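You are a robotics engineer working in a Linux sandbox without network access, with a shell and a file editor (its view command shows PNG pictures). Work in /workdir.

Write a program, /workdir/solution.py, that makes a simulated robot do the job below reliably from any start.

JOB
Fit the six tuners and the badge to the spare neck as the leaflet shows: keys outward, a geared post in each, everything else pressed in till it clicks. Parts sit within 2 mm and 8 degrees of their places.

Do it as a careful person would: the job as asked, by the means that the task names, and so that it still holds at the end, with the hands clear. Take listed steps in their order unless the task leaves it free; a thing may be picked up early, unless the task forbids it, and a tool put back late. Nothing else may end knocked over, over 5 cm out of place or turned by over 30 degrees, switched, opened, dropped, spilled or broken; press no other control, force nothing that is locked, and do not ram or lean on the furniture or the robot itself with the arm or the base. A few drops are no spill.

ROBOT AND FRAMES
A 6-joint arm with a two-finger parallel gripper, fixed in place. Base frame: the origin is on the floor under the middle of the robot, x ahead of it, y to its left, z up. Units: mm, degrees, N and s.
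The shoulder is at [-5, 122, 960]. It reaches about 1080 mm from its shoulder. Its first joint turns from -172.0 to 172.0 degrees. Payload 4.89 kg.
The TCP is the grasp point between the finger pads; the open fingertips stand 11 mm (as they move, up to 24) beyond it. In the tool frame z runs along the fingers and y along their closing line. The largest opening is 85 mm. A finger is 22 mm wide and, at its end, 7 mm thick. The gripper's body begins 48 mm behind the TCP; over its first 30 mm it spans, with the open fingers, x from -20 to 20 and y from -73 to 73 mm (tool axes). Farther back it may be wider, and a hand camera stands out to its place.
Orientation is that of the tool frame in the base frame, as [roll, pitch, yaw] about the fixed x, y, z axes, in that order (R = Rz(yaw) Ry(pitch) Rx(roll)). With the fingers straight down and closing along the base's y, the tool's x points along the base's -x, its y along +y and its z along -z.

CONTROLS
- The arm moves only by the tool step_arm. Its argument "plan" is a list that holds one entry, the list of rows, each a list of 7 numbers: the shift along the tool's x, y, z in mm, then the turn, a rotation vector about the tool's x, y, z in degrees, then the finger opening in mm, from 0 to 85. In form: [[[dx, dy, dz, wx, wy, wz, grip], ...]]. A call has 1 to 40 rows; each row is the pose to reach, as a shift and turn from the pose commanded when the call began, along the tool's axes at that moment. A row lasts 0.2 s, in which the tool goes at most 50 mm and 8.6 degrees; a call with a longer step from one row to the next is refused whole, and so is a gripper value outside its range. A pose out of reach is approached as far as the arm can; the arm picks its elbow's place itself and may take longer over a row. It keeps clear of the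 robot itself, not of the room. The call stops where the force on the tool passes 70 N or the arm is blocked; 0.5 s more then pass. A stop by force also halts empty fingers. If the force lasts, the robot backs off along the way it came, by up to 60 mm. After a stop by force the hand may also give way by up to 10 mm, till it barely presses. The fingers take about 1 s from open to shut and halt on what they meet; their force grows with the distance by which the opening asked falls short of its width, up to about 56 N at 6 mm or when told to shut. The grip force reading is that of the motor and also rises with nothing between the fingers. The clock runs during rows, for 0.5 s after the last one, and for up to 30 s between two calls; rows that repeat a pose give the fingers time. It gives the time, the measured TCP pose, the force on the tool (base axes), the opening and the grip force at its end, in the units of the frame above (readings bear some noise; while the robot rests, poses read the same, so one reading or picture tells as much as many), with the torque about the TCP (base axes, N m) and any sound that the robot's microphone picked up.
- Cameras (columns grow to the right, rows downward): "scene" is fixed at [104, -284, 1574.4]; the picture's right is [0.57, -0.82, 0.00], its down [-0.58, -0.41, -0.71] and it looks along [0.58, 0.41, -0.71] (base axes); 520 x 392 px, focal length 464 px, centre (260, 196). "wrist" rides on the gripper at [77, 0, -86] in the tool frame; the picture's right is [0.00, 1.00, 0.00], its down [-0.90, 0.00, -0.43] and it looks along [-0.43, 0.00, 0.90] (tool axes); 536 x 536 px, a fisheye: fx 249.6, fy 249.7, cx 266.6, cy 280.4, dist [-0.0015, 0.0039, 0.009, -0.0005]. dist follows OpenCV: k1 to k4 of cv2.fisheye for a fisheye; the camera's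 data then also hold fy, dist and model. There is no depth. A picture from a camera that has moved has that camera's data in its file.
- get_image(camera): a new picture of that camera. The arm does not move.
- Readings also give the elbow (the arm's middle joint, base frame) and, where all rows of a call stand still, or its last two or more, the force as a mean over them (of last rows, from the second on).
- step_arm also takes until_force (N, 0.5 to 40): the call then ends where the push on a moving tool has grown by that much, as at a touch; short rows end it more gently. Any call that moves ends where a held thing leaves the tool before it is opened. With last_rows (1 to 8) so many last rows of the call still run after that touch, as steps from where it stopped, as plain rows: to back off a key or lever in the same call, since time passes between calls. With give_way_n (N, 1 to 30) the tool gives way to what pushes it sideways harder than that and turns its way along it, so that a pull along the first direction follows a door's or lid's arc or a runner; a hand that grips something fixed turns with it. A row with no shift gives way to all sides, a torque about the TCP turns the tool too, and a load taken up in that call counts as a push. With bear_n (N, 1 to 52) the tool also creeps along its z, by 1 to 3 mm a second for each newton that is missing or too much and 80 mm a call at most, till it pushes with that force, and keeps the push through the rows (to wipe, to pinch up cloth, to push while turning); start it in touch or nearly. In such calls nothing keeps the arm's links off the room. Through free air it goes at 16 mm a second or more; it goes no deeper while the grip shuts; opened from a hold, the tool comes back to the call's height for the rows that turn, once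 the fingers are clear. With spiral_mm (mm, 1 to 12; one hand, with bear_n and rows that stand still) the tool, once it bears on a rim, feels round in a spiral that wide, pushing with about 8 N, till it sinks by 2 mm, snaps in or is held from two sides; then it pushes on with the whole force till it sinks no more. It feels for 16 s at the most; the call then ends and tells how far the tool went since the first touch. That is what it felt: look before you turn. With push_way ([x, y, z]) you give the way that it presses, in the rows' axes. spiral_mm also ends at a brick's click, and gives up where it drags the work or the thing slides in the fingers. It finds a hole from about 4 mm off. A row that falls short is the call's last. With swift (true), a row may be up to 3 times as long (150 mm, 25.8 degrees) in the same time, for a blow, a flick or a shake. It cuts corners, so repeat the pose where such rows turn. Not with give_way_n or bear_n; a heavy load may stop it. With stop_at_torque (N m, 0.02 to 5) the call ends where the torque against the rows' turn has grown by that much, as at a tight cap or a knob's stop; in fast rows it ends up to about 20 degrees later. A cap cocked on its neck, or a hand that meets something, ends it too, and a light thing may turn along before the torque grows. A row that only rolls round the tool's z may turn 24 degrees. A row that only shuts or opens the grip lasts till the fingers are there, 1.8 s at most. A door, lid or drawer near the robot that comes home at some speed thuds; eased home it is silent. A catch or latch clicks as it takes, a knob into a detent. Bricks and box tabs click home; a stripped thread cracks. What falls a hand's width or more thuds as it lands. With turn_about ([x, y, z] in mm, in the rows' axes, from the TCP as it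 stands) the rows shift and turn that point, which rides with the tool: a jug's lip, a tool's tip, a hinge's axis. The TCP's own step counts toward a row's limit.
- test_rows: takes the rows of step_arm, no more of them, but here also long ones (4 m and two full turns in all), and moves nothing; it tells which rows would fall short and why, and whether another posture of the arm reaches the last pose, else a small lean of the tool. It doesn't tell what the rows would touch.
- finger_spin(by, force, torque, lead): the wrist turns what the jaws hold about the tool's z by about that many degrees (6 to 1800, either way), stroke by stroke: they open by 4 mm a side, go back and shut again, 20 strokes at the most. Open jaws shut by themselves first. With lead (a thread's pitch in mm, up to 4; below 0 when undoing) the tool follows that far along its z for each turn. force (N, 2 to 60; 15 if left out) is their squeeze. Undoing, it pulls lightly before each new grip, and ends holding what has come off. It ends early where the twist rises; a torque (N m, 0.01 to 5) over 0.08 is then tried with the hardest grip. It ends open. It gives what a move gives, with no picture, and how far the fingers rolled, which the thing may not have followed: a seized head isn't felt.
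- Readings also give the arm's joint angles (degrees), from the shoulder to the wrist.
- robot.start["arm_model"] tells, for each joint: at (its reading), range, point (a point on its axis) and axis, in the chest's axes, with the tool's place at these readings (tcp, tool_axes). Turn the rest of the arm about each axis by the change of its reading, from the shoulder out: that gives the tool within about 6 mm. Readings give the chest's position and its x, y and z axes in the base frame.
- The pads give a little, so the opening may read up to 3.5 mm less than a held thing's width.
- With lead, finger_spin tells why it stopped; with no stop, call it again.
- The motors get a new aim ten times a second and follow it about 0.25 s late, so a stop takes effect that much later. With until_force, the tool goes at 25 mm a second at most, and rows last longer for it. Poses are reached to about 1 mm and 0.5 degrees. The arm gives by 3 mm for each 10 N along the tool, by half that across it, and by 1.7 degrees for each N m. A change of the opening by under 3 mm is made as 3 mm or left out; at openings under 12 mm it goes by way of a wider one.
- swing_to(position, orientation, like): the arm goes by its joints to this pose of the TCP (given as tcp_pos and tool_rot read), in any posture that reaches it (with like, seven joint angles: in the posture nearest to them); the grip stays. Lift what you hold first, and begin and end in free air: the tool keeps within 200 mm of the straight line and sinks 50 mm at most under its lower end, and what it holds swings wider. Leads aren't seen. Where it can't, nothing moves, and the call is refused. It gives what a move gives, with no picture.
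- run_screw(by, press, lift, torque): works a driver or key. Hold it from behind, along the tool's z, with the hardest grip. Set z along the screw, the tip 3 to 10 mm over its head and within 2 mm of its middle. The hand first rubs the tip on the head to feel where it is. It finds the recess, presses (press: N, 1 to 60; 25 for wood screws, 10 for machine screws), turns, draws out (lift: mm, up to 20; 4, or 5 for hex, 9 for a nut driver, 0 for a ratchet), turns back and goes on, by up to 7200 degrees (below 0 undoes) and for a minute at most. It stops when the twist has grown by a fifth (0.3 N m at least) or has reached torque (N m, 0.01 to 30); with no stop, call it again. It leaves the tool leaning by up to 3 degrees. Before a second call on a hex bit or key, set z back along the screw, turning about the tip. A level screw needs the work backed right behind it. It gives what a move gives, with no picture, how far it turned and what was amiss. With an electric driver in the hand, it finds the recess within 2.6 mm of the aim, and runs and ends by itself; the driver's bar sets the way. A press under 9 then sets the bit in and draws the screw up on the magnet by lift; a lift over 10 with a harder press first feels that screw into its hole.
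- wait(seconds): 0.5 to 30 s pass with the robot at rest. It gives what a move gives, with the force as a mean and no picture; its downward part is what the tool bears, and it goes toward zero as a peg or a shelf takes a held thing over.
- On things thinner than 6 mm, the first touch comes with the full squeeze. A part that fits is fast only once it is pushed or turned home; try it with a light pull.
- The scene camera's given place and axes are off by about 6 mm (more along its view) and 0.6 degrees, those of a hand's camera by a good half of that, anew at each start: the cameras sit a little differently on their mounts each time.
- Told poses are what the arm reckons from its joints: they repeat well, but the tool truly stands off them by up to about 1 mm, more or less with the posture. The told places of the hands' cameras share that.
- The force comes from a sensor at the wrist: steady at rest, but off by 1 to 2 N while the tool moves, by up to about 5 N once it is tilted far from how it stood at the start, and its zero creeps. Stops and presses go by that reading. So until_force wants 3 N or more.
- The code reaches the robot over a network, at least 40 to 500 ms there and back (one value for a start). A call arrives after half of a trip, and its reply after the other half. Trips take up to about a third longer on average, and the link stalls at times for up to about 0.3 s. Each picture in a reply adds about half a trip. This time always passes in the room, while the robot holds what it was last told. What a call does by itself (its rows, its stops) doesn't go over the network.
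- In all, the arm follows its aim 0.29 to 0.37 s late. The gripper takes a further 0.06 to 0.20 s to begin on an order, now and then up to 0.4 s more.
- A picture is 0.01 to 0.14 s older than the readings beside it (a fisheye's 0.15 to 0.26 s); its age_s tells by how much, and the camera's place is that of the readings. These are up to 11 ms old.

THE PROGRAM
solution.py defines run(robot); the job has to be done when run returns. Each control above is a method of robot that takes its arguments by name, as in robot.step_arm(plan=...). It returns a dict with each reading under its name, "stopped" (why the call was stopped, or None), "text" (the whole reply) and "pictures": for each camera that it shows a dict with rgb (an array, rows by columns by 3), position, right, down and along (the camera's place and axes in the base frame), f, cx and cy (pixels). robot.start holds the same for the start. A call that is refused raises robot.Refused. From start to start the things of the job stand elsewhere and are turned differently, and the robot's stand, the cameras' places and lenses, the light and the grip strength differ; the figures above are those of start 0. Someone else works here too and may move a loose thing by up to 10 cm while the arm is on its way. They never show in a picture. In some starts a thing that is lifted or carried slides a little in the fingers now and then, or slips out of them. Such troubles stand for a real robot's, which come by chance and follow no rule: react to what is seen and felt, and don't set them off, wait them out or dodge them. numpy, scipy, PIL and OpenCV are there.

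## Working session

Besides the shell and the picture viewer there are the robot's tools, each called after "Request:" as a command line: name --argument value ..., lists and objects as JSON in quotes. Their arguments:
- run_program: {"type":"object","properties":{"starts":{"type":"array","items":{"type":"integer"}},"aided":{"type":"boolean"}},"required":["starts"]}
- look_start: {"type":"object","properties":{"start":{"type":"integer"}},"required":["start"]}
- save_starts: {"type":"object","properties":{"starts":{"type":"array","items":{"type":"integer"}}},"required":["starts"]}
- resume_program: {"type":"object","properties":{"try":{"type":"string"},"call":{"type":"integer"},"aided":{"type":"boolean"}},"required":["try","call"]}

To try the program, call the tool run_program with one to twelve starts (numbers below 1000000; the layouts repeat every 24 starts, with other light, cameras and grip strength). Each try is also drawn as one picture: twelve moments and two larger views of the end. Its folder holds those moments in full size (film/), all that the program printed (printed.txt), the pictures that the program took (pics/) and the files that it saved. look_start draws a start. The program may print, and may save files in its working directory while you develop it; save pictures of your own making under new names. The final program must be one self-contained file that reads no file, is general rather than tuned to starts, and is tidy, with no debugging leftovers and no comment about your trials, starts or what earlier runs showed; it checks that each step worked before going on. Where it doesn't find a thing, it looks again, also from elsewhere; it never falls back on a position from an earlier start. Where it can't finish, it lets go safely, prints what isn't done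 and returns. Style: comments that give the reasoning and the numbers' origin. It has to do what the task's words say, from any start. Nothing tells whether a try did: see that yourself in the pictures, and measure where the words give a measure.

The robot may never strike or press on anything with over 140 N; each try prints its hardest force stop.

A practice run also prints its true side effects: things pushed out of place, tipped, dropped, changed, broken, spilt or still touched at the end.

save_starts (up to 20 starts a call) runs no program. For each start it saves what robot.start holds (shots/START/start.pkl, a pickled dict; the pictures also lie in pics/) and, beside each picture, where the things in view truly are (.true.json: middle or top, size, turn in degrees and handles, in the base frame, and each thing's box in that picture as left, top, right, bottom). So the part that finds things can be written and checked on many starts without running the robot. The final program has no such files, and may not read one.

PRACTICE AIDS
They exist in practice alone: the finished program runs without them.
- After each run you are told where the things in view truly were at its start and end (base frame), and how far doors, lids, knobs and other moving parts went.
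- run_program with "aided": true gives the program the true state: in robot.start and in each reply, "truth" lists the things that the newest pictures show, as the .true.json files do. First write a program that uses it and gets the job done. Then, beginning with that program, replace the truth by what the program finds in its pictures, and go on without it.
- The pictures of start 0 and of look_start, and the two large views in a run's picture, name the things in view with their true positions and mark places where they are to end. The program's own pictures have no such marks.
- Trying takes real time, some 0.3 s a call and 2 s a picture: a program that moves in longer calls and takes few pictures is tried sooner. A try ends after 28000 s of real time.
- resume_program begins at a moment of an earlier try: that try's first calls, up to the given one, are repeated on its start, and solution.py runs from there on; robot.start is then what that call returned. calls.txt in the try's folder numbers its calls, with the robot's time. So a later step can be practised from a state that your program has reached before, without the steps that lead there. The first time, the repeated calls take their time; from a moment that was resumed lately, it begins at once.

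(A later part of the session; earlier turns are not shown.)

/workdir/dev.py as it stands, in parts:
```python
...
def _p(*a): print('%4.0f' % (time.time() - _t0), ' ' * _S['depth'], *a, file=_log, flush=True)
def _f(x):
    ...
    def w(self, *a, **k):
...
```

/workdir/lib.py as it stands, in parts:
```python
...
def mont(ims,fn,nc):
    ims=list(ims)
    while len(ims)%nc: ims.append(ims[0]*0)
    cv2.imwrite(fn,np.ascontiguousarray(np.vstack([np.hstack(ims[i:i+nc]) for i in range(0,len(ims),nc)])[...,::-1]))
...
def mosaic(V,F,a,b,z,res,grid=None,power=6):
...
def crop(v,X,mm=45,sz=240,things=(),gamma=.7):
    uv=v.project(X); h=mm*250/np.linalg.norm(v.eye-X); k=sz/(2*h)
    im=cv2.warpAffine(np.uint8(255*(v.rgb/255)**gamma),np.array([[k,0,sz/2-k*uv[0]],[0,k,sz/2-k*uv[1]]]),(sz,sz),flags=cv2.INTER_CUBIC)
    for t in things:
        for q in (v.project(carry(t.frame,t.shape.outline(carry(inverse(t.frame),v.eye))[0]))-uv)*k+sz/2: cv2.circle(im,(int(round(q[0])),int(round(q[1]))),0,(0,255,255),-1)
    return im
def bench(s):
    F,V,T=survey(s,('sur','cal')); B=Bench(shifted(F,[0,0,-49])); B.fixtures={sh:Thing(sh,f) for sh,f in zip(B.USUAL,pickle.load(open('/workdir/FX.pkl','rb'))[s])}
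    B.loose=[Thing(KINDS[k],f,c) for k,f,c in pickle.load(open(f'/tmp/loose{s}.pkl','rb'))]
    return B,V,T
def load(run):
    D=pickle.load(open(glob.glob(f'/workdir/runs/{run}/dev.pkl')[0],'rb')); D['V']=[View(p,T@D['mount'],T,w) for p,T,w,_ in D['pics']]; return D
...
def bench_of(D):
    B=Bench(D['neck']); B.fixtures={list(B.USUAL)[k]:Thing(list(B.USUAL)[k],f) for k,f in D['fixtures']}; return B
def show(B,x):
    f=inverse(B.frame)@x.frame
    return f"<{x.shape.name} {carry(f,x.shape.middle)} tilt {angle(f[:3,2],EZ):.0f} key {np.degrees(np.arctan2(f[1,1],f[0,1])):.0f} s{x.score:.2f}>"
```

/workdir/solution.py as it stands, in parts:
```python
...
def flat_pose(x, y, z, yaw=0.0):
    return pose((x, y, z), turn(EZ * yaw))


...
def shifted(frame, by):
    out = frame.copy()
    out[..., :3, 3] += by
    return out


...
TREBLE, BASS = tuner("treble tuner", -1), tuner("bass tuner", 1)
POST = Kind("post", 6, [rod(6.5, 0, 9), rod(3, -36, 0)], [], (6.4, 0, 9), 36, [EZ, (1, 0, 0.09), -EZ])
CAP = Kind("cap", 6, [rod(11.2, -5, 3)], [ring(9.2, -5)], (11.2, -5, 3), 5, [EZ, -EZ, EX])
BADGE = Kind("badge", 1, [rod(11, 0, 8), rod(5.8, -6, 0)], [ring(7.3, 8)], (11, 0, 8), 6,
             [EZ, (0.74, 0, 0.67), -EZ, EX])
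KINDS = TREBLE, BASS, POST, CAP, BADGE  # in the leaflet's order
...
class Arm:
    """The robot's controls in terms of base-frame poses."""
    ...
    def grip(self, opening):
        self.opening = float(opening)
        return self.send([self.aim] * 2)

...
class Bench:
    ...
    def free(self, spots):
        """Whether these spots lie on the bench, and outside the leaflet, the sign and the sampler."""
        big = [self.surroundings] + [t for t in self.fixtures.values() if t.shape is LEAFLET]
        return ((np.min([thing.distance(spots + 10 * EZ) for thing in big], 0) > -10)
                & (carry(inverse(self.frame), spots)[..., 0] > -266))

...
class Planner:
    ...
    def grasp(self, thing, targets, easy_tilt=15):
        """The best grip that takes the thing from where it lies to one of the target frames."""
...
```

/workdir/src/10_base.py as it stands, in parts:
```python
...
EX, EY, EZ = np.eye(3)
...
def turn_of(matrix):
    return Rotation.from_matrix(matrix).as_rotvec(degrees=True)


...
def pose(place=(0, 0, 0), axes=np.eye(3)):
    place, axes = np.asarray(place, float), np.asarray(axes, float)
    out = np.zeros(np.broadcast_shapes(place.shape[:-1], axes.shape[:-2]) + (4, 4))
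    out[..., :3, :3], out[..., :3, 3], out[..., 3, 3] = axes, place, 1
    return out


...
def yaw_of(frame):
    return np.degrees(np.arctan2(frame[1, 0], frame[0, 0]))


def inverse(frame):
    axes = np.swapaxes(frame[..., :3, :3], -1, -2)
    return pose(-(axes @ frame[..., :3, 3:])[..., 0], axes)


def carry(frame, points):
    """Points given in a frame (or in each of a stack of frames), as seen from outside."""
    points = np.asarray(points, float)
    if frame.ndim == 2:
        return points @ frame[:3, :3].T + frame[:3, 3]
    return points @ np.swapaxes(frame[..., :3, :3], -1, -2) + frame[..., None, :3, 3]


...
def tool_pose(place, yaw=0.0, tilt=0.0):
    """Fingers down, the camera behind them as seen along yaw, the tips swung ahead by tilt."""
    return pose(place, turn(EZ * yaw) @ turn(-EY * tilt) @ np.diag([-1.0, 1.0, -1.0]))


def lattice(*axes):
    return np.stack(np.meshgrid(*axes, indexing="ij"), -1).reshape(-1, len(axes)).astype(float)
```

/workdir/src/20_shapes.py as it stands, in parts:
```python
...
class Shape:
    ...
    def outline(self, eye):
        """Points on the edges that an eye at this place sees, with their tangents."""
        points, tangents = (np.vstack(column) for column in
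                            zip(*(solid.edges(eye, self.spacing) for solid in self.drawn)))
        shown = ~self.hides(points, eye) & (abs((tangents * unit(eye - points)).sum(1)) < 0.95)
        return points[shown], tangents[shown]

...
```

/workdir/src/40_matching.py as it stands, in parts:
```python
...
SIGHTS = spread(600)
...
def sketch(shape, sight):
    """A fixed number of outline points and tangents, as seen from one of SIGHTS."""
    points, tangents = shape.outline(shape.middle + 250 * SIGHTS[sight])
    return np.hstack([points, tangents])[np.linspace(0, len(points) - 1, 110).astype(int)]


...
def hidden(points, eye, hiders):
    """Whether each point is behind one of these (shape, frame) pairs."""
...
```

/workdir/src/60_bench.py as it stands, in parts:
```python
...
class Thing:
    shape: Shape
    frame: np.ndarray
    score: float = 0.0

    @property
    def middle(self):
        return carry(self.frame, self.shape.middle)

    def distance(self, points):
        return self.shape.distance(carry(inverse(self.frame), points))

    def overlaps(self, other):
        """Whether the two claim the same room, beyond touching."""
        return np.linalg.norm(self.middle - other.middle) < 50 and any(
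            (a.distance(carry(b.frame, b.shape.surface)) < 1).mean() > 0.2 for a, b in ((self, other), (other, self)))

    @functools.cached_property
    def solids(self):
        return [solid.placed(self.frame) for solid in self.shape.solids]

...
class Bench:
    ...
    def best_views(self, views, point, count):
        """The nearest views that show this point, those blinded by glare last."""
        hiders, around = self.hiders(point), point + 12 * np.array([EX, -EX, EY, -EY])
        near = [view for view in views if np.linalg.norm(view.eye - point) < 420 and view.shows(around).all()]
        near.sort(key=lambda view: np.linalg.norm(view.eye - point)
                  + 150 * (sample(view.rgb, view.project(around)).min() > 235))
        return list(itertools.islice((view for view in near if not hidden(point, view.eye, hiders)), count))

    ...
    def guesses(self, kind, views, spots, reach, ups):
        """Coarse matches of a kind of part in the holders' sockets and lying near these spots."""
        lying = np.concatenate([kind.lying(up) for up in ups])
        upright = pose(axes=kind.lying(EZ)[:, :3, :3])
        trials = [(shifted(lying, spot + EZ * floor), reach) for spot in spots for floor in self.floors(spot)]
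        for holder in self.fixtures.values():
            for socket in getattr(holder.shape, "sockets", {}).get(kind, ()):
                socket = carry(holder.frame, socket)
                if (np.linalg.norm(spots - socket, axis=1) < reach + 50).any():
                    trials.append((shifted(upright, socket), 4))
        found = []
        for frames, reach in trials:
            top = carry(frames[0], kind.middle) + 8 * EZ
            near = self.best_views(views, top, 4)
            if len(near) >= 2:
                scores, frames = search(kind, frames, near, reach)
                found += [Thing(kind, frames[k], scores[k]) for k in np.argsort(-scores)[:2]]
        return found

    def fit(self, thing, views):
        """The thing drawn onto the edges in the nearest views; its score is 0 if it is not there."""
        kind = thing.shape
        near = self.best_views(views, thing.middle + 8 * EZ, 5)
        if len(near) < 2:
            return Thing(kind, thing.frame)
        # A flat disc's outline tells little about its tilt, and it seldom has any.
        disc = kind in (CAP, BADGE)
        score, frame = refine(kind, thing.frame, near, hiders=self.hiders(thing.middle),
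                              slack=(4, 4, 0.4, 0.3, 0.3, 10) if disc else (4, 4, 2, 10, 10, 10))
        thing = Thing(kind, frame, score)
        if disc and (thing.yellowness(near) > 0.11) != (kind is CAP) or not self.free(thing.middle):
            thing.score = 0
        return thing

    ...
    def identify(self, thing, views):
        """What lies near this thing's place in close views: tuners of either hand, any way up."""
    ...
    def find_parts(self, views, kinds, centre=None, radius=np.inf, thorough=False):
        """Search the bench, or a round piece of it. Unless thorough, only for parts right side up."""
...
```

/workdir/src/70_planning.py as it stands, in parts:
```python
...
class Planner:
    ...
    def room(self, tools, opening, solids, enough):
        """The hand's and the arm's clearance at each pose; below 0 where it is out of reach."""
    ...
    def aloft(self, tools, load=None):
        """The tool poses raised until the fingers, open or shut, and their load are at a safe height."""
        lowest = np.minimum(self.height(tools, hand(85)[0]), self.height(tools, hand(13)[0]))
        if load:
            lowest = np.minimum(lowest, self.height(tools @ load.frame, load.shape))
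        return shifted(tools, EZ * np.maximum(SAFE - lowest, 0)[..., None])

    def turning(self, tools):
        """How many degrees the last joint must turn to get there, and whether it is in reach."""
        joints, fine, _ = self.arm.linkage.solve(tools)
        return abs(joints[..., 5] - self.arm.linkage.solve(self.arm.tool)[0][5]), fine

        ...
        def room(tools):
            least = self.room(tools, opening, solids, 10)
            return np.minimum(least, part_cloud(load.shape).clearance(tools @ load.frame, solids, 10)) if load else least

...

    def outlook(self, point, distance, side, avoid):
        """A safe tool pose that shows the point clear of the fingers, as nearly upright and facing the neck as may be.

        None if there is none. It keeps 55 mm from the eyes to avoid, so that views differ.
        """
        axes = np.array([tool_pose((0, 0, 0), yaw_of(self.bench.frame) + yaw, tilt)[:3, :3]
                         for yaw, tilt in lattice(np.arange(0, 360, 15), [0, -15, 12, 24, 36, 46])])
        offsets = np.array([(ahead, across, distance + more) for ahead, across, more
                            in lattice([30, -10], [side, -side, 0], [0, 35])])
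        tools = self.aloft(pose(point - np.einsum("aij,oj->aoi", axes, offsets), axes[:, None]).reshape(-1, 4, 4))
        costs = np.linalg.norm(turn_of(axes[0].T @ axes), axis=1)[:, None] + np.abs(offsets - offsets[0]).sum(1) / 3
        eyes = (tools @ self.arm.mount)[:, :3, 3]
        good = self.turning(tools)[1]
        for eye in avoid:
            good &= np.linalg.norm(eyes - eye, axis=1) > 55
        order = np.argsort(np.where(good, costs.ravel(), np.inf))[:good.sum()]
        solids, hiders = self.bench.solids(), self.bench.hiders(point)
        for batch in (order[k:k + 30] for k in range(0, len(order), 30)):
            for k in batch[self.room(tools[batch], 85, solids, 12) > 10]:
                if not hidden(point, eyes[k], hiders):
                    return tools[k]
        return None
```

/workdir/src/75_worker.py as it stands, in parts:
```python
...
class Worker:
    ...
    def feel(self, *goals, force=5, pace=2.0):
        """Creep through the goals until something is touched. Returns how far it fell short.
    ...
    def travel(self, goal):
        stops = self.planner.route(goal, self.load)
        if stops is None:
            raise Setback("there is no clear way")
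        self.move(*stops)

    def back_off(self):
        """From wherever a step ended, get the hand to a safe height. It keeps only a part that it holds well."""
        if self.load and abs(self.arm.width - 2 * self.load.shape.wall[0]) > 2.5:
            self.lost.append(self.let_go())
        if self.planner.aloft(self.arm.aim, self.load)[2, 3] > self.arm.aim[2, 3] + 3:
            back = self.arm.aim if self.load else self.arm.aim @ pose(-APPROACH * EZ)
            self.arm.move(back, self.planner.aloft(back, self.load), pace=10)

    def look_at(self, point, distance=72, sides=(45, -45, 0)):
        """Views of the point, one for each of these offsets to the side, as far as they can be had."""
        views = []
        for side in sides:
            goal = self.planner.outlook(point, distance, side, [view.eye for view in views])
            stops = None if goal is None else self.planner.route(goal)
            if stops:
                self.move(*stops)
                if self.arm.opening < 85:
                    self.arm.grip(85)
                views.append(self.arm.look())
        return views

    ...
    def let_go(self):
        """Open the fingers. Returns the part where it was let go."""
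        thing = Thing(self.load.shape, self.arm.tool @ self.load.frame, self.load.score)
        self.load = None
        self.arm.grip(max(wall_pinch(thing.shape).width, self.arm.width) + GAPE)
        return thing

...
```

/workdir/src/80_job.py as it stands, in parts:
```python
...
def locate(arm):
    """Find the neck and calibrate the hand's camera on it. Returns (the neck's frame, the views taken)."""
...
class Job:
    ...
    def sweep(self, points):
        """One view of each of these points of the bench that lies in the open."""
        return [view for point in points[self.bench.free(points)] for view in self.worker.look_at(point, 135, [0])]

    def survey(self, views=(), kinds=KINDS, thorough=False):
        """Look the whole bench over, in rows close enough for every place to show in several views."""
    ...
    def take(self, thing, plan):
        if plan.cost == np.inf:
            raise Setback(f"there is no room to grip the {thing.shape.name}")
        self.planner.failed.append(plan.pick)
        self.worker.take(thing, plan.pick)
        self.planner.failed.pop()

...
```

View /workdir/v/a.png

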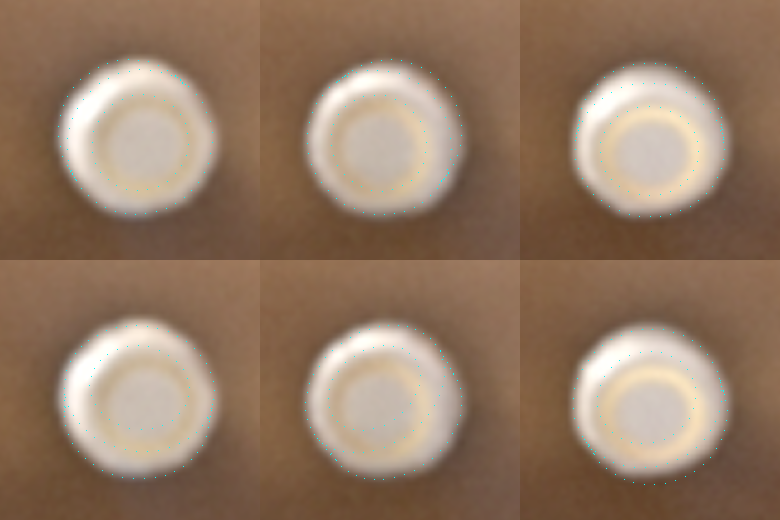

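```bash
cd /workdir && python - <<'E'
import re
def sub(fn,a,b,n=1):
    s=open(fn).read(); assert s.count(a)>=1,(fn,a); 
    assert n==0 or s.count(a)==n,(fn,a,s.count(a))
    open(fn,'w').write(s.replace(a,b))
sub('src/40_matching.py','''    points, tangents = shape.outline(shape.middle + 250 * SIGHTS[sight])
    return np.hstack([points, tangents])[np.linspace(0, len(points) - 1, 110).astype(int)]''','''    drawn = np.hstack(shape.outline(shape.middle + 250 * SIGHTS[sight]))
    if not len(drawn):
        drawn = np.r_[shape.middle, EX][None]
    return drawn[np.linspace(0, len(drawn) - 1, 110).astype(int)]''')
sub('src/60_bench.py','''    def distance(self, points):
        return self.shape.distance(carry(inverse(self.frame), points))
''','''    @property
    def top(self):
        """A point just over it, which shows even when the rest is sunk in a hole."""
        return np.r_[self.middle[:2], carry(self.frame, self.shape.hull)[:, 2].max() + 1]

    def distance(self, points):
        return self.shape.distance(carry(inverse(self.frame), points))
''')
sub('src/60_bench.py','''            top = carry(frames[0], kind.middle) + 8 * EZ
            near = self.best_views(views, top, 4)''','''            near = self.best_views(views, Thing(kind, frames[0]).top, 4)''')
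sub('src/60_bench.py','self.best_views(views, thing.middle + 8 * EZ, 5)','self.best_views(views, thing.top, 5)')
s=open('src/70_planning.py').read()
i=s.index('    def outlook(')
s=s[:i]+'''    def outlook(self, point, distance, bearing, avoid):
        """A safe tool pose that shows the point clear of the fingers, or None.

        It is as nearly upright as may be, faces about this bearing, and keeps 55 mm from the eyes to avoid.
        """
        axes = np.array([tool_pose((0, 0, 0), yaw_of(self.bench.frame) + bearing + yaw, tilt)[:3, :3]
                         for yaw, tilt in lattice(np.arange(0, 360, 15), [0, -15, 12, 24, 36, 46])])
        offsets = lattice([5, 40], [0, 45, -45], [distance, distance + 35])
        tools = self.aloft(pose(point - np.einsum("aij,oj->aoi", axes, offsets), axes[:, None]).reshape(-1, 4, 4))
        costs = np.linalg.norm(turn_of(axes[0].T @ axes), axis=1)[:, None] + np.abs(offsets - offsets[0]).sum(1) / 3
        eyes = (tools @ self.arm.mount)[:, :3, 3]
        good = self.turning(tools)[1]
        for eye in avoid:
            good &= np.linalg.norm(eyes - eye, axis=1) > 55
        order = np.argsort(np.where(good, costs.ravel(), np.inf))[:good.sum()]
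        solids, hiders = self.bench.solids(), self.bench.hiders(point)
        for batch in (order[k:k + 30] for k in range(0, len(order), 30)):
            for k in batch[self.room(tools[batch], 85, solids, 12) > 10]:
                if not hidden(point, eyes[k], hiders):
                    return tools[k]
        return None
'''
open('src/70_planning.py','w').write(s)
E
grep -n "look_at\|outlook" src/*.py
```

```text
src/70_planning.py:253:    def outlook(self, point, distance, bearing, avoid):
src/75_worker.py:63:    def look_at(self, point, distance=72, sides=(45, -45, 0)):
src/75_worker.py:67:            goal = self.planner.outlook(point, distance, side, [view.eye for view in views])
src/80_job.py:46:        return [view for point in points[self.bench.free(points)] for view in self.worker.look_at(point, 135, [0])]
src/80_job.py:63:        views = self.worker.look_at(carry(bench.frame, (x, y, 20)), 90, (45, -45)) + self.sweep(spots)
src/80_job.py:69:        found = self.bench.identify(thing, self.worker.look_at(thing.middle))
src/80_job.py:112:        elif not (self.finish(kind, seat, [self.arm.look()]) or self.finish(kind, seat, worker.look_at(seat[:3, 3]))):
src/80_job.py:184:            if not (attempt and self.finish(kind, seat, self.worker.look_at(seat[:3, 3]))):
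```

```bash
cd /workdir && cat > ed.py <<'E'
def sub(fn,a,b,n=1):
    fn='/workdir/src/'+fn if '/' not in fn and fn[0].isdigit() else fn
    s=open(fn).read(); assert s.count(a)>=1,(fn,a)
    assert n==0 or s.count(a)==n,(fn,a,s.count(a))
    open(fn,'w').write(s.replace(a,b))
def between(fn,a,b,new):
    """replace from the start of a up to (not including) b; b=None: to the end"""
    fn='/workdir/src/'+fn if '/' not in fn and fn[0].isdigit() else fn
    s=open(fn).read(); assert s.count(a)==1,(fn,a,s.count(a)); i=s.index(a); j=len(s) if b is None else s.index(b,i+1)
    open(fn,'w').write(s[:i]+new+s[j:])
E
python - <<'E'
from ed import *
between('75_worker.py','    def look_at(','            stops = None if goal','''    def look_at(self, point, distance=72, bearings=(-110, 110, 0)):
        """Views of the point, one along each bearing, as far as they can be had.

        A disc that is seen from one side only looks the same as one tilted the other way.
        """
        views = []
        for bearing in bearings:
            goal = self.planner.outlook(point, distance, bearing, [view.eye for view in views])
''')
sub('75_worker.py','bearings=(-110, 110, 0)','bearings=(-110, 0, 110)')
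sub('80_job.py','90, (45, -45))','90, (-110, 110))')
sub('80_job.py','self.worker.look_at(thing.middle))','self.worker.look_at(thing.top))')
sub('80_job.py','worker.look_at(seat[:3, 3])','worker.look_at(Thing(kind, seat).top)',2)
E
cat > dev_drop.py <<'E'

def _run(robot):
    arm = Arm(robot); neck, views = locate(arm); job = Job(arm, neck); job.survey(views); w = job.worker; B = job.bench
    rng = np.random.default_rng(int(neck[0, 3] * 10)); drops = []
    order = [t for kind, n in ((POST, 6), (CAP, 6), (TREBLE, 2), (BASS, 2), (BADGE, 1)) for t in [t for t in B.loose if t.shape is kind][:n]]
    spots = [s for s in carry(B.frame, lattice([-120, -80, 90, 60], np.arange(-120, 480, 75), [0])) if B.free(s) and min(so.distance(s + 30 * EZ) for so in B.solids()[1:]) > 14]
    rng.shuffle(spots); _p('spots', len(spots))
    for k, t in enumerate(order):
        try:
            plan = job.planner.grasp(t, [shifted(B.frame @ flat_pose(-130, 30, 0, a), 150 * EZ) for a in (0, 90, 180, 270)])
            if plan.cost > 14: continue
            job.take(t, plan)
            spot = spots[k % len(spots)]
            goal = tool_pose(spot, rng.uniform(-60, 60), rng.choice([0, 0, 10, 20, 30]))
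            goal = job.planner.aloft(goal, w.load); w.travel(goal)
            low = shifted(goal, -rng.uniform(0, 35) * EZ)
            if job.planner.room(low[None], 50, B.solids(), 10)[0] > 3: w.feel(low, pace=5)
            th = Thing(t.shape, arm.tool @ w.load.frame); w.load = None; arm.grip(50); w.back_off()
            _p('dropped', _f(th)); drops.append((KINDS.index(t.shape), th.frame))
        except Setback as e:
            _p('setback', e)
            if w.load: w.let_go()
            w.back_off()
    a = len(_pics); B.loose = []
    ys = np.arange(-330, 500, 135)
    for x, row in [(-65, ys[::-1]), (-195, ys), (65, ys[::-1]), (180, ys)]: job.sweep(carry(B.frame, lattice([x], row, [0])))
    b = len(_pics); T = []
    for p in _pics[a:b]:
        for t in p[3] or []:
            if any(n in t['name'] for n in ('post', 'cap', 'tuner', 'badge')) and not any(u['name'] == t['name'] and np.linalg.norm(np.subtract(u['centre'], t['centre'])) < 5 for u in T): T.append(t)
    close = []
    for t in T:
        c = np.array(t['centre']); _p(t['name'], _f(c), t.get('tilt'))
        if c[2] < 700: continue
        try: close.append((t, [v.index for v in w.look_at(c + 8 * EZ)]))
        except Setback as e: w.back_off()
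    pickle.dump(dict(sweep=(a, b), close=close, drops=drops), open('drop.pkl', 'wb'))
E
cat src/*.py dev.py dev_drop.py > solution.py; python -c "import ast;ast.parse(open('solution.py').read())"
```

```text
(no output)
```

Request:
run_program --starts '[1,4]' --aided true

```text
start 1: the program ran to its end; ended at 813 s after 391 calls; force stops 0; side effects: none; picture: runs/013_start1/film.png
truly, at the start (base frame, mm): geared post middle [553.0, 138.0, 762.0], turned 73.0 degrees; geared post middle [475.0, 118.0, 762.0], turned 153.0 degrees; geared post middle [613.0, 191.0, 762.0], turned 156.0 degrees; geared post middle [636.0, 263.0, 762.0], turned -114.0 degrees; geared post middle [664.0, 175.0, 762.0], turned -77.0 degrees; geared post middle [791.0, 298.0, 762.0], turned -113.0 degrees; treble tuner middle [608.0, 651.0, 750.0], turned 90.0 degrees; treble tuner middle [660.0, 364.0, 749.0], turned -99.0 degrees; treble tuner middle [466.0, 399.0, 750.0], turned -174.0 degrees; bass tuner middle [607.0, 722.0, 752.0], turned 130.0 degrees; bass tuner middle [665.0, 547.0, 750.0], turned 77.0 degrees; bass tuner middle [665.0, 458.0, 752.0], turned 39.0 degrees; tuner cap middle [555.0, 5.0, 763.0], turned -92.0 degrees; tuner cap middle [598.0, 3.0, 763.0], turned -92.0 degrees; tuner cap middle [641.0, 1.0, 763.0], turned -92.0 degrees; tuner cap middle [684.0, 0.0, 763.0], turned -92.0 degrees
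truly, at the end (base frame, mm): geared post middle [663.0, 176.0, 745.0], turned -141.0 degrees; geared post middle [804.0, 281.0, 763.0], turned -12.0 degrees; geared post middle [607.0, 226.0, 745.0], turned 108.0 degrees; geared post middle [641.0, 125.0, 762.0], turned -78.0 degrees; treble tuner middle [582.0, 156.0, 751.0], turned -87.0 degrees; treble tuner middle [466.0, 399.0, 750.0], turned -174.0 degrees; bass tuner middle [879.0, 479.0, 750.0], turned 33.0 degrees; bass tuner middle [655.0, 463.0, 752.0], turned -69.0 degrees; tuner cap middle [592.0, 277.0, 744.0], turned -30.0 degrees; tuner cap middle [634.0, 509.0, 744.0], turned 24.0 degrees; tuner cap middle [633.0, 200.0, 744.0], turned -133.0 degrees; tuner cap middle [803.0, 131.0, 744.0], turned 2.0 degrees; pearl badge middle [789.0, 293.0, 747.0], turned -114.0 degrees; badge holder middle [558.0, 191.0, 747.0], turned -92.0 degrees; gear holder middle [664.0, 25.0, 760.0], turned -92.0 degrees; tuner holder middle [560.0, 450.0, 750.0], turned -90.0 degrees

start 4: the program ran to its end; ended at 805 s after 400 calls; force stops 0; side effects: none; picture: runs/013_start4/film.png
truly, at the start (base frame, mm): geared post middle [508.0, -6.0, 762.0], turned -66.0 degrees; geared post middle [557.0, 136.0, 762.0], turned 82.0 degrees; geared post middle [715.0, 155.0, 762.0], turned -82.0 degrees; geared post middle [826.0, 301.0, 762.0], turned -29.0 degrees; geared post middle [827.0, 192.0, 762.0], turned -10.0 degrees; geared post middle [851.0, 145.0, 762.0], turned -150.0 degrees; treble tuner middle [629.0, 522.0, 762.0], turned -94.0 degrees; treble tuner middle [620.0, 372.0, 762.0], turned -94.0 degrees; treble tuner middle [614.0, 272.0, 762.0], turned -94.0 degrees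; bass tuner middle [592.0, 474.0, 762.0], turned -94.0 degrees; bass tuner middle [667.0, 636.0, 752.0], turned 161.0 degrees; bass tuner middle [691.0, 260.0, 752.0], turned 168.0 degrees; tuner cap middle [566.0, -15.0, 763.0], turned -94.0 degrees; tuner cap middle [608.0, -18.0, 763.0], turned -94.0 degrees; tuner cap middle [651.0, -22.0, 763.0], turned -94.0 degrees; tuner cap middle [694.0, -25.0, 763.0], turned -94.0 degrees
truly, at the end (base frame, mm): geared post middle [855.0, 80.0, 763.0], turned -11.0 degrees; geared post middle [638.0, 203.0, 745.0], turned -16.0 degrees; geared post middle [632.0, 618.0, 751.0], turned -176.0 degrees; geared post middle [893.0, 431.0, 745.0], turned 41.0 degrees; geared post middle [837.0, 213.0, 745.0], turned -28.0 degrees; geared post middle [835.0, 388.0, 745.0], turned -102.0 degrees; treble tuner middle [841.0, 461.0, 752.0], turned 177.0 degrees; treble tuner middle [620.0, 372.0, 762.0], turned -94.0 degrees; treble tuner middle [857.0, 163.0, 752.0], turned 72.0 degrees; bass tuner middle [802.0, 84.0, 750.0], turned -147.0 degrees; bass tuner middle [651.0, 636.0, 756.0], turned 28.0 degrees; bass tuner middle [691.0, 260.0, 752.0], turned 168.0 degrees; tuner cap middle [838.0, 360.0, 744.0], turned -92.0 degrees; tuner cap middle [651.0, -22.0, 763.0], turned -102.0 degrees; tuner cap middle [653.0, 93.0, 751.0], turned -24.0 degrees; tuner cap middle [664.0, 154.0, 744.0], turned -126.0 degrees
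```

```bash
cd /workdir; export OMP_NUM_THREADS=1 OPENBLAS_NUM_THREADS=1; for r in 013_start1 013_start4; do grep -v 'grasp\|lastlook\|found' runs/$r/dev.log | cut -c1-150; done
cat > t_a.py <<'E'
from lib import *
ims=[]
for r in ('013_start1','013_start4'):
    D=load(r); P=pickle.load(open(f'runs/{r}/drop.pkl','rb')); a,b=P['sweep']
    ims.append(mosaic(D['V'][a:b],D['neck'],(-280,260),(-330,540),5,1.0,100))
mont(ims,'v/a.png',2)
E
python t_a.py
```

```text
  21  neck [715.  250.  740.3] 0.20515859040279374 mount [ 73.6  -1.4 -85.7]
  21  >survey [9]
  96  spots 25
 117  setback there is no clear way
 118   send#78 t141.2 {} @[-101.2  -58.4  136.4] off [-0.1  0.   0. ] tilt 0 F [-0.22, 0.07, -0.16] w 21.9 ['heard: thud'] 
 118  <let_go <post [-101.1  -58.6  101. ] tilt 0 key 90 s0.63>
 131  dropped <post [ 89.9 255.1  84.5] tilt 0 key 92 s0.00>
 147  dropped <post [-98.4 -55.6  73.1] tilt 30 key 65 s0.00>
 161  dropped <post [ -71.2 -128.2   86.2] tilt 20 key 74 s0.00>
 174  dropped <post [90.  30.5 69.3] tilt 0 key 175 s0.00>
 190  dropped <post [-119.   405.1   77.3] tilt 0 key -12 s0.00>
 210  dropped <cap [ 60.2 -45.5  66.4] tilt 0 key -118 s0.00>
 224  dropped <cap [-120.1   30.2   80.9] tilt 0 key 155 s0.00>
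 242  dropped <cap [  86.9 -122.8   61.2] tilt 0 key 174 s0.00>
 257  dropped <cap [ 61.7 180.2  79.9] tilt 0 key 7 s0.00>
 273  dropped <cap [-80.6 254.9  58.4] tilt 0 key -152 s0.00>
 287  dropped <cap [-81.  -45.5  72. ] tilt 0 key 52 s0.00>
 309  dropped <treble tuner [-129.3 -132.4   61.5] tilt 20 key -157 s0.00>
 314  setback the treble tuner is no longer where it was
 329  setback there is no clear way
 330  <let_go <bass tuner [-56.9 211.5  90.3] tilt 48 key -42 s0.60>
 347  dropped <bass tuner [103.6 154.8  79.2] tilt 20 key -116 s0.00>
 361  dropped <badge [69.1 36.4 85.5] tilt 30 key 170 s0.00>
 400  geared post [ 89.9 254.7  22.7] 0
 407  geared post [-178.6  386.6    4.7] 85
 415  geared post [-52.2 -73.8   4.7] 85
 424  geared post [89.1 30.7 22.7] 0
 432  geared post [-108.1  -23.6    4.7] 85
 441  geared post [ -74.4 -124.7   21.7] 0
 450  treble tuner [-97.6 394.3   9.7] 21
 460  treble tuner [-133.3  -93.5   10.7] 170
 470  treble tuner [-248.4  149.9    9.7] 21
 480  bass tuner [-106.3  472.4   11.7] 47
 489  bass tuner [164.8 228.4   9.7] 109
 499  bass tuner [-59.2 213.2  11.7] 47
 508  tuner cap [-122.9   27.4    3.7] 0
 517  tuner cap [ 58.9 -41.2   3.7] 0
 526  tuner cap [-80.  259.3   3.7] 0
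 534  tuner cap [-82.2 -49.7   3.7] 0
 543  end
  22  neck [764.2 199.9 739.8] 0.2390478236218247 mount [ 75.1  -0.2 -86.1]
  22  >survey [9]
  93  spots 24
 115  dropped <post [-110.4  420.4   94.4] tilt 19 key 146 s0.00>
 127  dropped <post [ 95.6 179.   90.4] tilt 10 key 62 s0.00>
 138  setback there is no clear way
 139  <let_go <post [ 63.1  -8.5 100.2] tilt 2 key 90 s0.56>
 153  dropped <post [  90.5 -120.3   87.2] tilt 0 key 176 s0.00>
 167  dropped <post [-114.8   33.2   66.4] tilt 10 key 66 s0.00>
 181  dropped <post [ 93.8 260.6  83. ] tilt 10 key 97 s0.00>
 200  dropped <cap [95.6 96.4 59. ] tilt 30 key -7 s0.00>
 216  dropped <cap [ 60.3 180.4  69.2] tilt 0 key -176 s0.00>
 234  dropped <cap [-114.3  -48.9   66.1] tilt 21 key 17 s0.00>
 244  setback there is no clear way
 246  <let_go <cap [-115.1 -220.4   82.1] tilt 0 key 90 s0.55>
 258  dropped <cap [ -80.6 -119.6   76.2] tilt 1 key 103 s0.00>
 274  dropped <cap [-117.8 -116.9   74. ] tilt 10 key -152 s0.00>
 295  dropped <treble tuner [ 46.6 239.9  63.1] tilt 0 key -99 s0.00>
 311  dropped <treble tuner [ 79.4 -39.7  77.2] tilt 1 key 47 s0.00>
 318  setback the bass tuner is no longer where it was
 337  dropped <bass tuner [  50.4 -137.7   64.7] tilt 0 key -150 s0.00>
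 343  send#233 t480.0 {'until_force': 5} @[-96.6 -62.1  34.2] off [-0.1 -0.6  5.2] tilt 0 F [-0.8, -0.2, 1.5] w 30.7 [] the force on the tool changed 
 343  setback the fingers met something on their way to the badge
 382  geared post [  90.3 -120.3   23.2] 0
 390  geared post [-126.1    3.6    5.2] 85
 400  geared post [-130.4  418.6   11.2] 103
 409  geared post [129.8 230.6   5.2] 85
 417  geared post [72.9 12.8  5.2] 85
 426  geared post [ 71.6 187.8   5.2] 85
 434  treble tuner [ 77.9 260.8  12.2] 47
 443  treble tuner [-143.4  172.7   22.2] 2
 452  treble tuner [ 92.7 -37.3  12.2] 47
 463  bass tuner [  37.4 -116.1   10.2] 109
 473  bass tuner [-111.3  436.6   16.2] 115
 483  bass tuner [-72.9  60.4  12.2] 47
 493  tuner cap [ -75.6 -119.6    4.2] 0
 501  tuner cap [ 74.5 159.8   4.2] 180
 511  tuner cap [-114.1 -221.4   23.2] 0
 520  tuner cap [-111.6 -106.4   11.2] 90
 529  tuner cap [-100.3  -45.5    4.2] 0
 538  tuner cap [122.1  55.6   4.2] 180
 547  end
```

View /workdir/v/a.png

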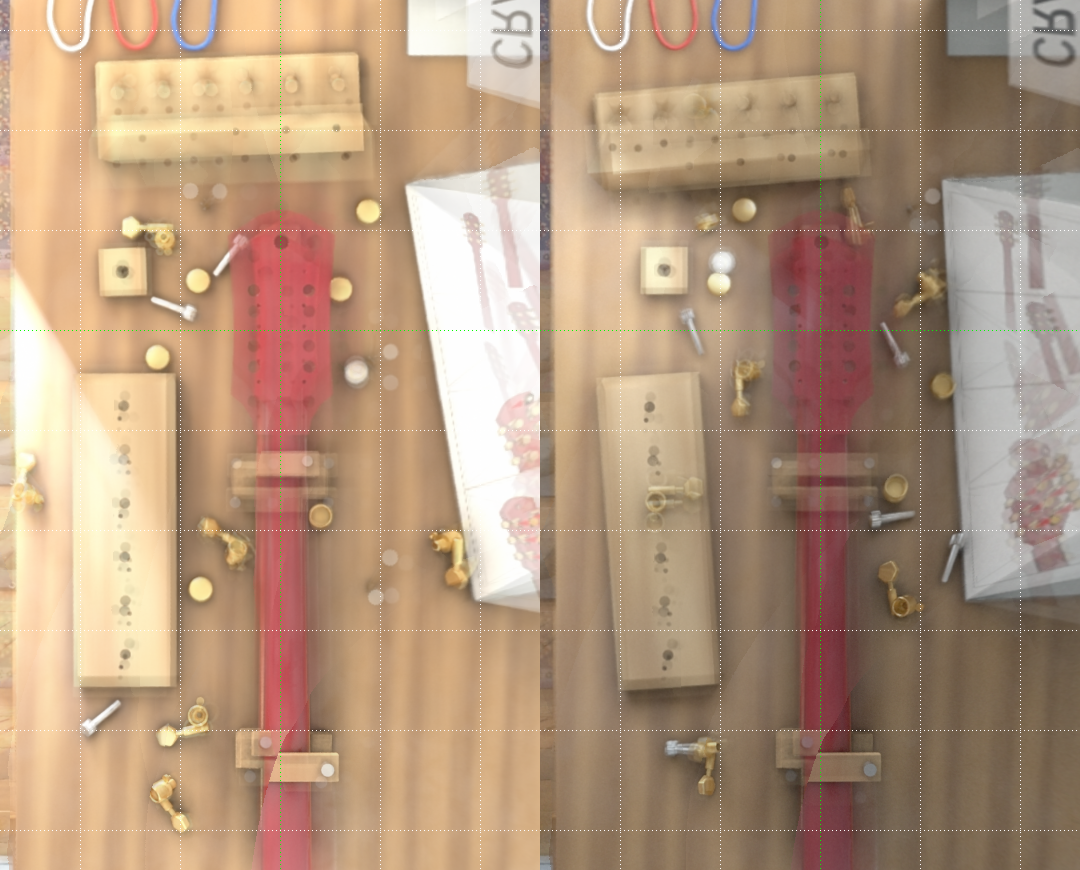

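```bash
cd /workdir && export OMP_NUM_THREADS=1 OPENBLAS_NUM_THREADS=1; cat > t_drop.py <<'E'
from lib import *
r=sys.argv[1]; D=load(r); P=pickle.load(open(f'runs/{r}/drop.pkl','rb')); a,b=P['sweep']; B=bench_of(D); V=D['V'][a:b]
KN={'geared post':POST,'tuner cap':CAP,'treble tuner':TREBLE,'bass tuner':BASS,'pearl badge':BADGE}
def near(x):
    c=[(np.linalg.norm(t['centre']-x.middle),t) for t,_ in P['close'] if KN[t['name']] is x.shape]
    d,t=min(c,key=lambda z:z[0],default=(99,None))
    return f"truth d{d:.1f} tilt {t['tilt']}" if d<15 else '??'
if 's' in sys.argv[2]:
    for k in KINDS: k.count+=6
    t0=time.time(); B.find_parts(V,KINDS,thorough=True); print('time',time.time()-t0)
    for k in KINDS:
        for x in B.loose:
            if x.shape is k: print(show(B,x),near(x))
    for t,_ in P['close']:
        if not any(np.linalg.norm(t['centre']-x.middle)<15 and x.shape is KN[t['name']] for x in B.loose): print('MISSED',t['name'],carry(inverse(B.frame),t['centre']),t['tilt'])
if 'c' in sys.argv[2]:
    ims=[]; out=[]
    for t,idx in P['close']:
        k=KN[t['name']]; W=[D['V'][i] for i in idx]; t0=time.time()
        x=B.identify(Thing(k,pose(t['centre']-k.middle+(3,-2,0))),W); out.append((KINDS.index(x.shape),x.frame,x.score))
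        print(len(W),show(B,x),near(x),'%.1fs'%(time.time()-t0))
        ims+=[crop(v,np.array(t['centre'],float),30,150,[x]) for v in W]+[np.zeros((150,150,3),np.uint8)]*(3-len(W))
    mont(ims,f'v/c_{r}.png',9); pickle.dump(out,open(f'/tmp/close_{r}.pkl','wb'))
E
(python t_drop.py 013_start1 sc > /tmp/o1 2>&1 &  python t_drop.py 013_start4 sc > /tmp/o2 2>&1; wait); cat /tmp/o1 /tmp/o2
```

```text
time 46.50838613510132
<treble tuner [-97.9 394.1   9.8] tilt 21 key 169 s0.62> truth d0.4 tilt 21
<treble tuner [-133.1  -94.1   11.2] tilt 169 key -177 s0.55> truth d0.8 tilt 170
<treble tuner [-248.2  149.3    9.6] tilt 21 key -82 s0.42> truth d0.6 tilt 21
<treble tuner [177.5 240.2  10.6] tilt 47 key 91 s0.31> ??
<bass tuner [-58.8 213.   12.4] tilt 46 key -151 s0.60> truth d0.8 tilt 47
<bass tuner [-106.1  472.2   12.7] tilt 49 key 50 s0.54> truth d1.0 tilt 47
<bass tuner [164.2 228.8  10.6] tilt 108 key 81 s0.50> truth d1.1 tilt 109
<post [-51.9 -73.5   5.6] tilt 85 key -142 s0.73> truth d0.9 tilt 85
<post [-178.3  386.     4.8] tilt 85 key 50 s0.71> truth d0.7 tilt 85
<post [-107.4  -23.7    5.4] tilt 85 key -69 s0.68> truth d1.0 tilt 85
<post [ -74.4 -124.2   23.1] tilt 1 key 90 s0.53> truth d1.4 tilt 0
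<post [89.4 31.9 22.6] tilt 2 key 90 s0.46> truth d1.3 tilt 0
<post [ 89.8 255.3  22.9] tilt 1 key 90 s0.46> truth d0.6 tilt 0
<post [-189.6 -393.     4.7] tilt 82 key -3 s0.45> ??
<post [-187.8 -346.7    3.7] tilt 86 key -3 s0.43> ??
<post [-224.7 -382.     3.6] tilt 86 key -7 s0.41> ??
<post [-101.8 -344.1    3. ] tilt 89 key -4 s0.40> ??
<post [-228.6 -336.7    3.4] tilt 89 key -174 s0.40> ??
<post [-104.8 -384.9    2.6] tilt 90 key 6 s0.39> ??
<post [ -64.5 -350.7    3.5] tilt 87 key -178 s0.38> ??
<post [-102.2 -422.5    5.9] tilt 80 key 5 s0.33> ??
<cap [-82.4 -49.4   3.5] tilt 0 key 90 s0.74> truth d0.4 tilt 0
<cap [  87.4 -118.9    3.5] tilt 0 key 90 s0.73> ??
<cap [ 40.4 185.8   3.9] tilt 0 key 90 s0.73> ??
<cap [-122.7   26.7    3.5] tilt 0 key 90 s0.70> truth d0.8 tilt 0
<cap [ 59.5 -41.3   3. ] tilt 0 key 90 s0.69> truth d1.0 tilt 0
<cap [-79.8 258.9   3.5] tilt 0 key 90 s0.66> truth d0.5 tilt 0
<badge [74.2 43.   6.1] tilt 0 key 90 s0.51> ??
<badge [ 225.3 -279.9    8.9] tilt 48 key 108 s0.35> ??
3 <post [ 90.1 254.9  23. ] tilt 0 key 90 s0.49> truth d0.3 tilt 0 1.8s
3 <post [-178.5  386.1    6.2] tilt 85 key 50 s0.71> truth d1.5 tilt 85 0.8s
3 <post [-51.9 -73.6   5.6] tilt 86 key -142 s0.73> truth d1.0 tilt 85 1.3s
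3 <post [89.4 30.9 22.6] tilt 1 key 90 s0.59> truth d0.4 tilt 0 1.2s
3 <post [-107.7  -23.7    5.7] tilt 84 key -69 s0.72> truth d1.0 tilt 85 0.8s
3 <post [ -73.3 -125.    22.8] tilt 3 key 90 s0.54> truth d1.6 tilt 0 1.2s
3 <treble tuner [-97.9 394.2  10.1] tilt 21 key 169 s0.69> truth d0.5 tilt 21 0.6s
3 <treble tuner [-133.   -94.    11.7] tilt 170 key -177 s0.62> truth d1.1 tilt 170 0.5s
3 <treble tuner [-247.7  149.5    9.7] tilt 20 key -81 s0.45> truth d0.9 tilt 21 0.5s
3 <bass tuner [-106.1  472.2   12.3] tilt 46 key 49 s0.59> truth d0.7 tilt 47 0.7s
3 <bass tuner [164.3 228.1  10.3] tilt 108 key 81 s0.54> truth d0.8 tilt 109 0.5s
3 <bass tuner [-58.8 213.1  12.2] tilt 46 key -150 s0.63> truth d0.6 tilt 47 0.6s
3 <cap [-122.7   27.1    3.9] tilt 0 key 90 s0.68> truth d0.4 tilt 0 0.2s
3 <cap [ 59.7 -41.7   4. ] tilt 0 key 90 s0.74> truth d1.0 tilt 0 0.2s
3 <cap [-80.1 259.    4. ] tilt 0 key 90 s0.70> truth d0.4 tilt 0 0.2s
3 <cap [-82.6 -49.5   4. ] tilt 0 key 90 s0.67> truth d0.5 tilt 0 0.2s
time 43.55571150779724
<treble tuner [ 91.7 -37.4  12.3] tilt 48 key 152 s0.52> truth d1.0 tilt 47
<treble tuner [ 77.4 260.1  12.7] tilt 44 key -102 s0.49> truth d1.0 tilt 47
<treble tuner [-144.9  171.6   21.9] tilt 2 key -5 s0.44> truth d1.9 tilt 2
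<treble tuner [-110.5  435.9   11.7] tilt 113 key 81 s0.35> ??
<bass tuner [-73.7  59.2  12.6] tilt 49 key 88 s0.49> truth d1.5 tilt 47
<bass tuner [  36.1 -116.3   10. ] tilt 110 key -98 s0.47> truth d1.3 tilt 109
<bass tuner [ 207.4 -330.8   14.4] tilt 107 key 164 s0.31> ??
<post [ 70.4 187.6   6.7] tilt 86 key 79 s0.62> truth d2.0 tilt 85
<post [71.6 13.2  6.8] tilt 88 key -25 s0.56> truth d2.1 tilt 85
<post [  89.9 -119.6   22.9] tilt 2 key 90 s0.56> truth d0.9 tilt 0
<post [130.7 230.6   4.8] tilt 82 key -165 s0.54> truth d0.9 tilt 85
<post [-132.   416.9    7.3] tilt 91 key 87 s0.50> truth d4.6 tilt 103
<post [-126.9    3.     5.2] tilt 86 key 161 s0.45> truth d1.0 tilt 85
<post [134.  185.7   6.4] tilt 89 key -1 s0.36> ??
<post [-192.  -317.5    3.4] tilt 85 key -176 s0.34> ??
<post [-190.4 -372.8    4.1] tilt 88 key 2 s0.31> ??
<post [-189.7 -399.4    5.9] tilt 83 key -6 s0.31> ??
<post [-145.1  -39.4    4.9] tilt 81 key -91 s0.30> ??
<post [-224.1 -373.3    4.6] tilt 88 key -6 s0.30> ??
<cap [ -76.2 -120.3    3.7] tilt 0 key 90 s0.72> truth d1.0 tilt 0
<cap [-101.2  -47.     3.1] tilt 0 key 90 s0.65> truth d2.0 tilt 0
<cap [-112.5 -106.3   11.7] tilt 90 key -23 s0.57> truth d1.1 tilt 90
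<cap [ 74.1 159.8   4.3] tilt 0 key 90 s0.57> truth d0.5 tilt 180
<cap [120.9  55.6   3.7] tilt 0 key 90 s0.56> truth d1.3 tilt 180
<cap [-114.9 -221.4   23.1] tilt 0 key 90 s0.53> truth d0.8 tilt 0
<badge [-97.7 -67.6   6.4] tilt 0 key 90 s0.49> ??
<badge [131.8 239.9   8. ] tilt 48 key -89 s0.40> ??
<badge [ 238.2 -309.3    8.9] tilt 48 key 86 s0.34> ??
MISSED bass tuner [-111.3  436.6   16.2] 115
3 <post [  90.3 -120.6   22.3] tilt 0 key 90 s0.49> truth d1.0 tilt 0 1.2s
3 <post [-126.9    4.     6.4] tilt 91 key 162 s0.46> truth d1.5 tilt 85 0.8s
3 <post [-131.6  418.6   12.3] tilt 105 key 92 s0.59> truth d1.6 tilt 103 0.8s
3 <post [129.9 230.3   5.2] tilt 85 key -163 s0.64> truth d0.3 tilt 85 0.8s
3 <post [72.  13.   5.2] tilt 85 key -25 s0.60> truth d1.0 tilt 85 1.2s
3 <post [ 71.  187.8   4.9] tilt 85 key 80 s0.70> truth d0.7 tilt 85 1.3s
3 <treble tuner [ 77.2 260.8  11.9] tilt 47 key -103 s0.57> truth d0.8 tilt 47 0.7s
3 <treble tuner [-144.5  172.2   22. ] tilt 2 key -4 s0.58> truth d1.1 tilt 2 1.0s
3 <treble tuner [ 92.1 -37.5  12.2] tilt 47 key 153 s0.65> truth d0.6 tilt 47 0.6s
3 <bass tuner [  36.4 -115.9    9.5] tilt 109 key -99 s0.51> truth d1.2 tilt 109 0.6s
3 <treble tuner [-110.5  435.6   11.7] tilt 109 key 82 s0.42> ?? 0.6s
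3 <bass tuner [-73.6  59.5  11.7] tilt 45 key 87 s0.54> truth d1.2 tilt 47 0.6s
3 <cap [ -76.4 -119.7    3.3] tilt 0 key 90 s0.72> truth d1.2 tilt 0 0.2s
3 <cap [ 73.7 159.7   4.3] tilt 0 key 90 s0.71> truth d0.8 tilt 180 0.2s
3 <cap [-114.8 -221.    22.8] tilt 0 key 90 s0.46> truth d0.9 tilt 0 0.3s
3 <cap [-112.8 -105.7   11.3] tilt 90 key 155 s0.52> truth d1.4 tilt 90 0.2s
3 <cap [-101.4  -46.     3.3] tilt 0 key 90 s0.66> truth d1.5 tilt 0 0.2s
3 <cap [121.7  55.4   4.1] tilt 0 key 90 s0.67> truth d0.4 tilt 180 0.2s
```

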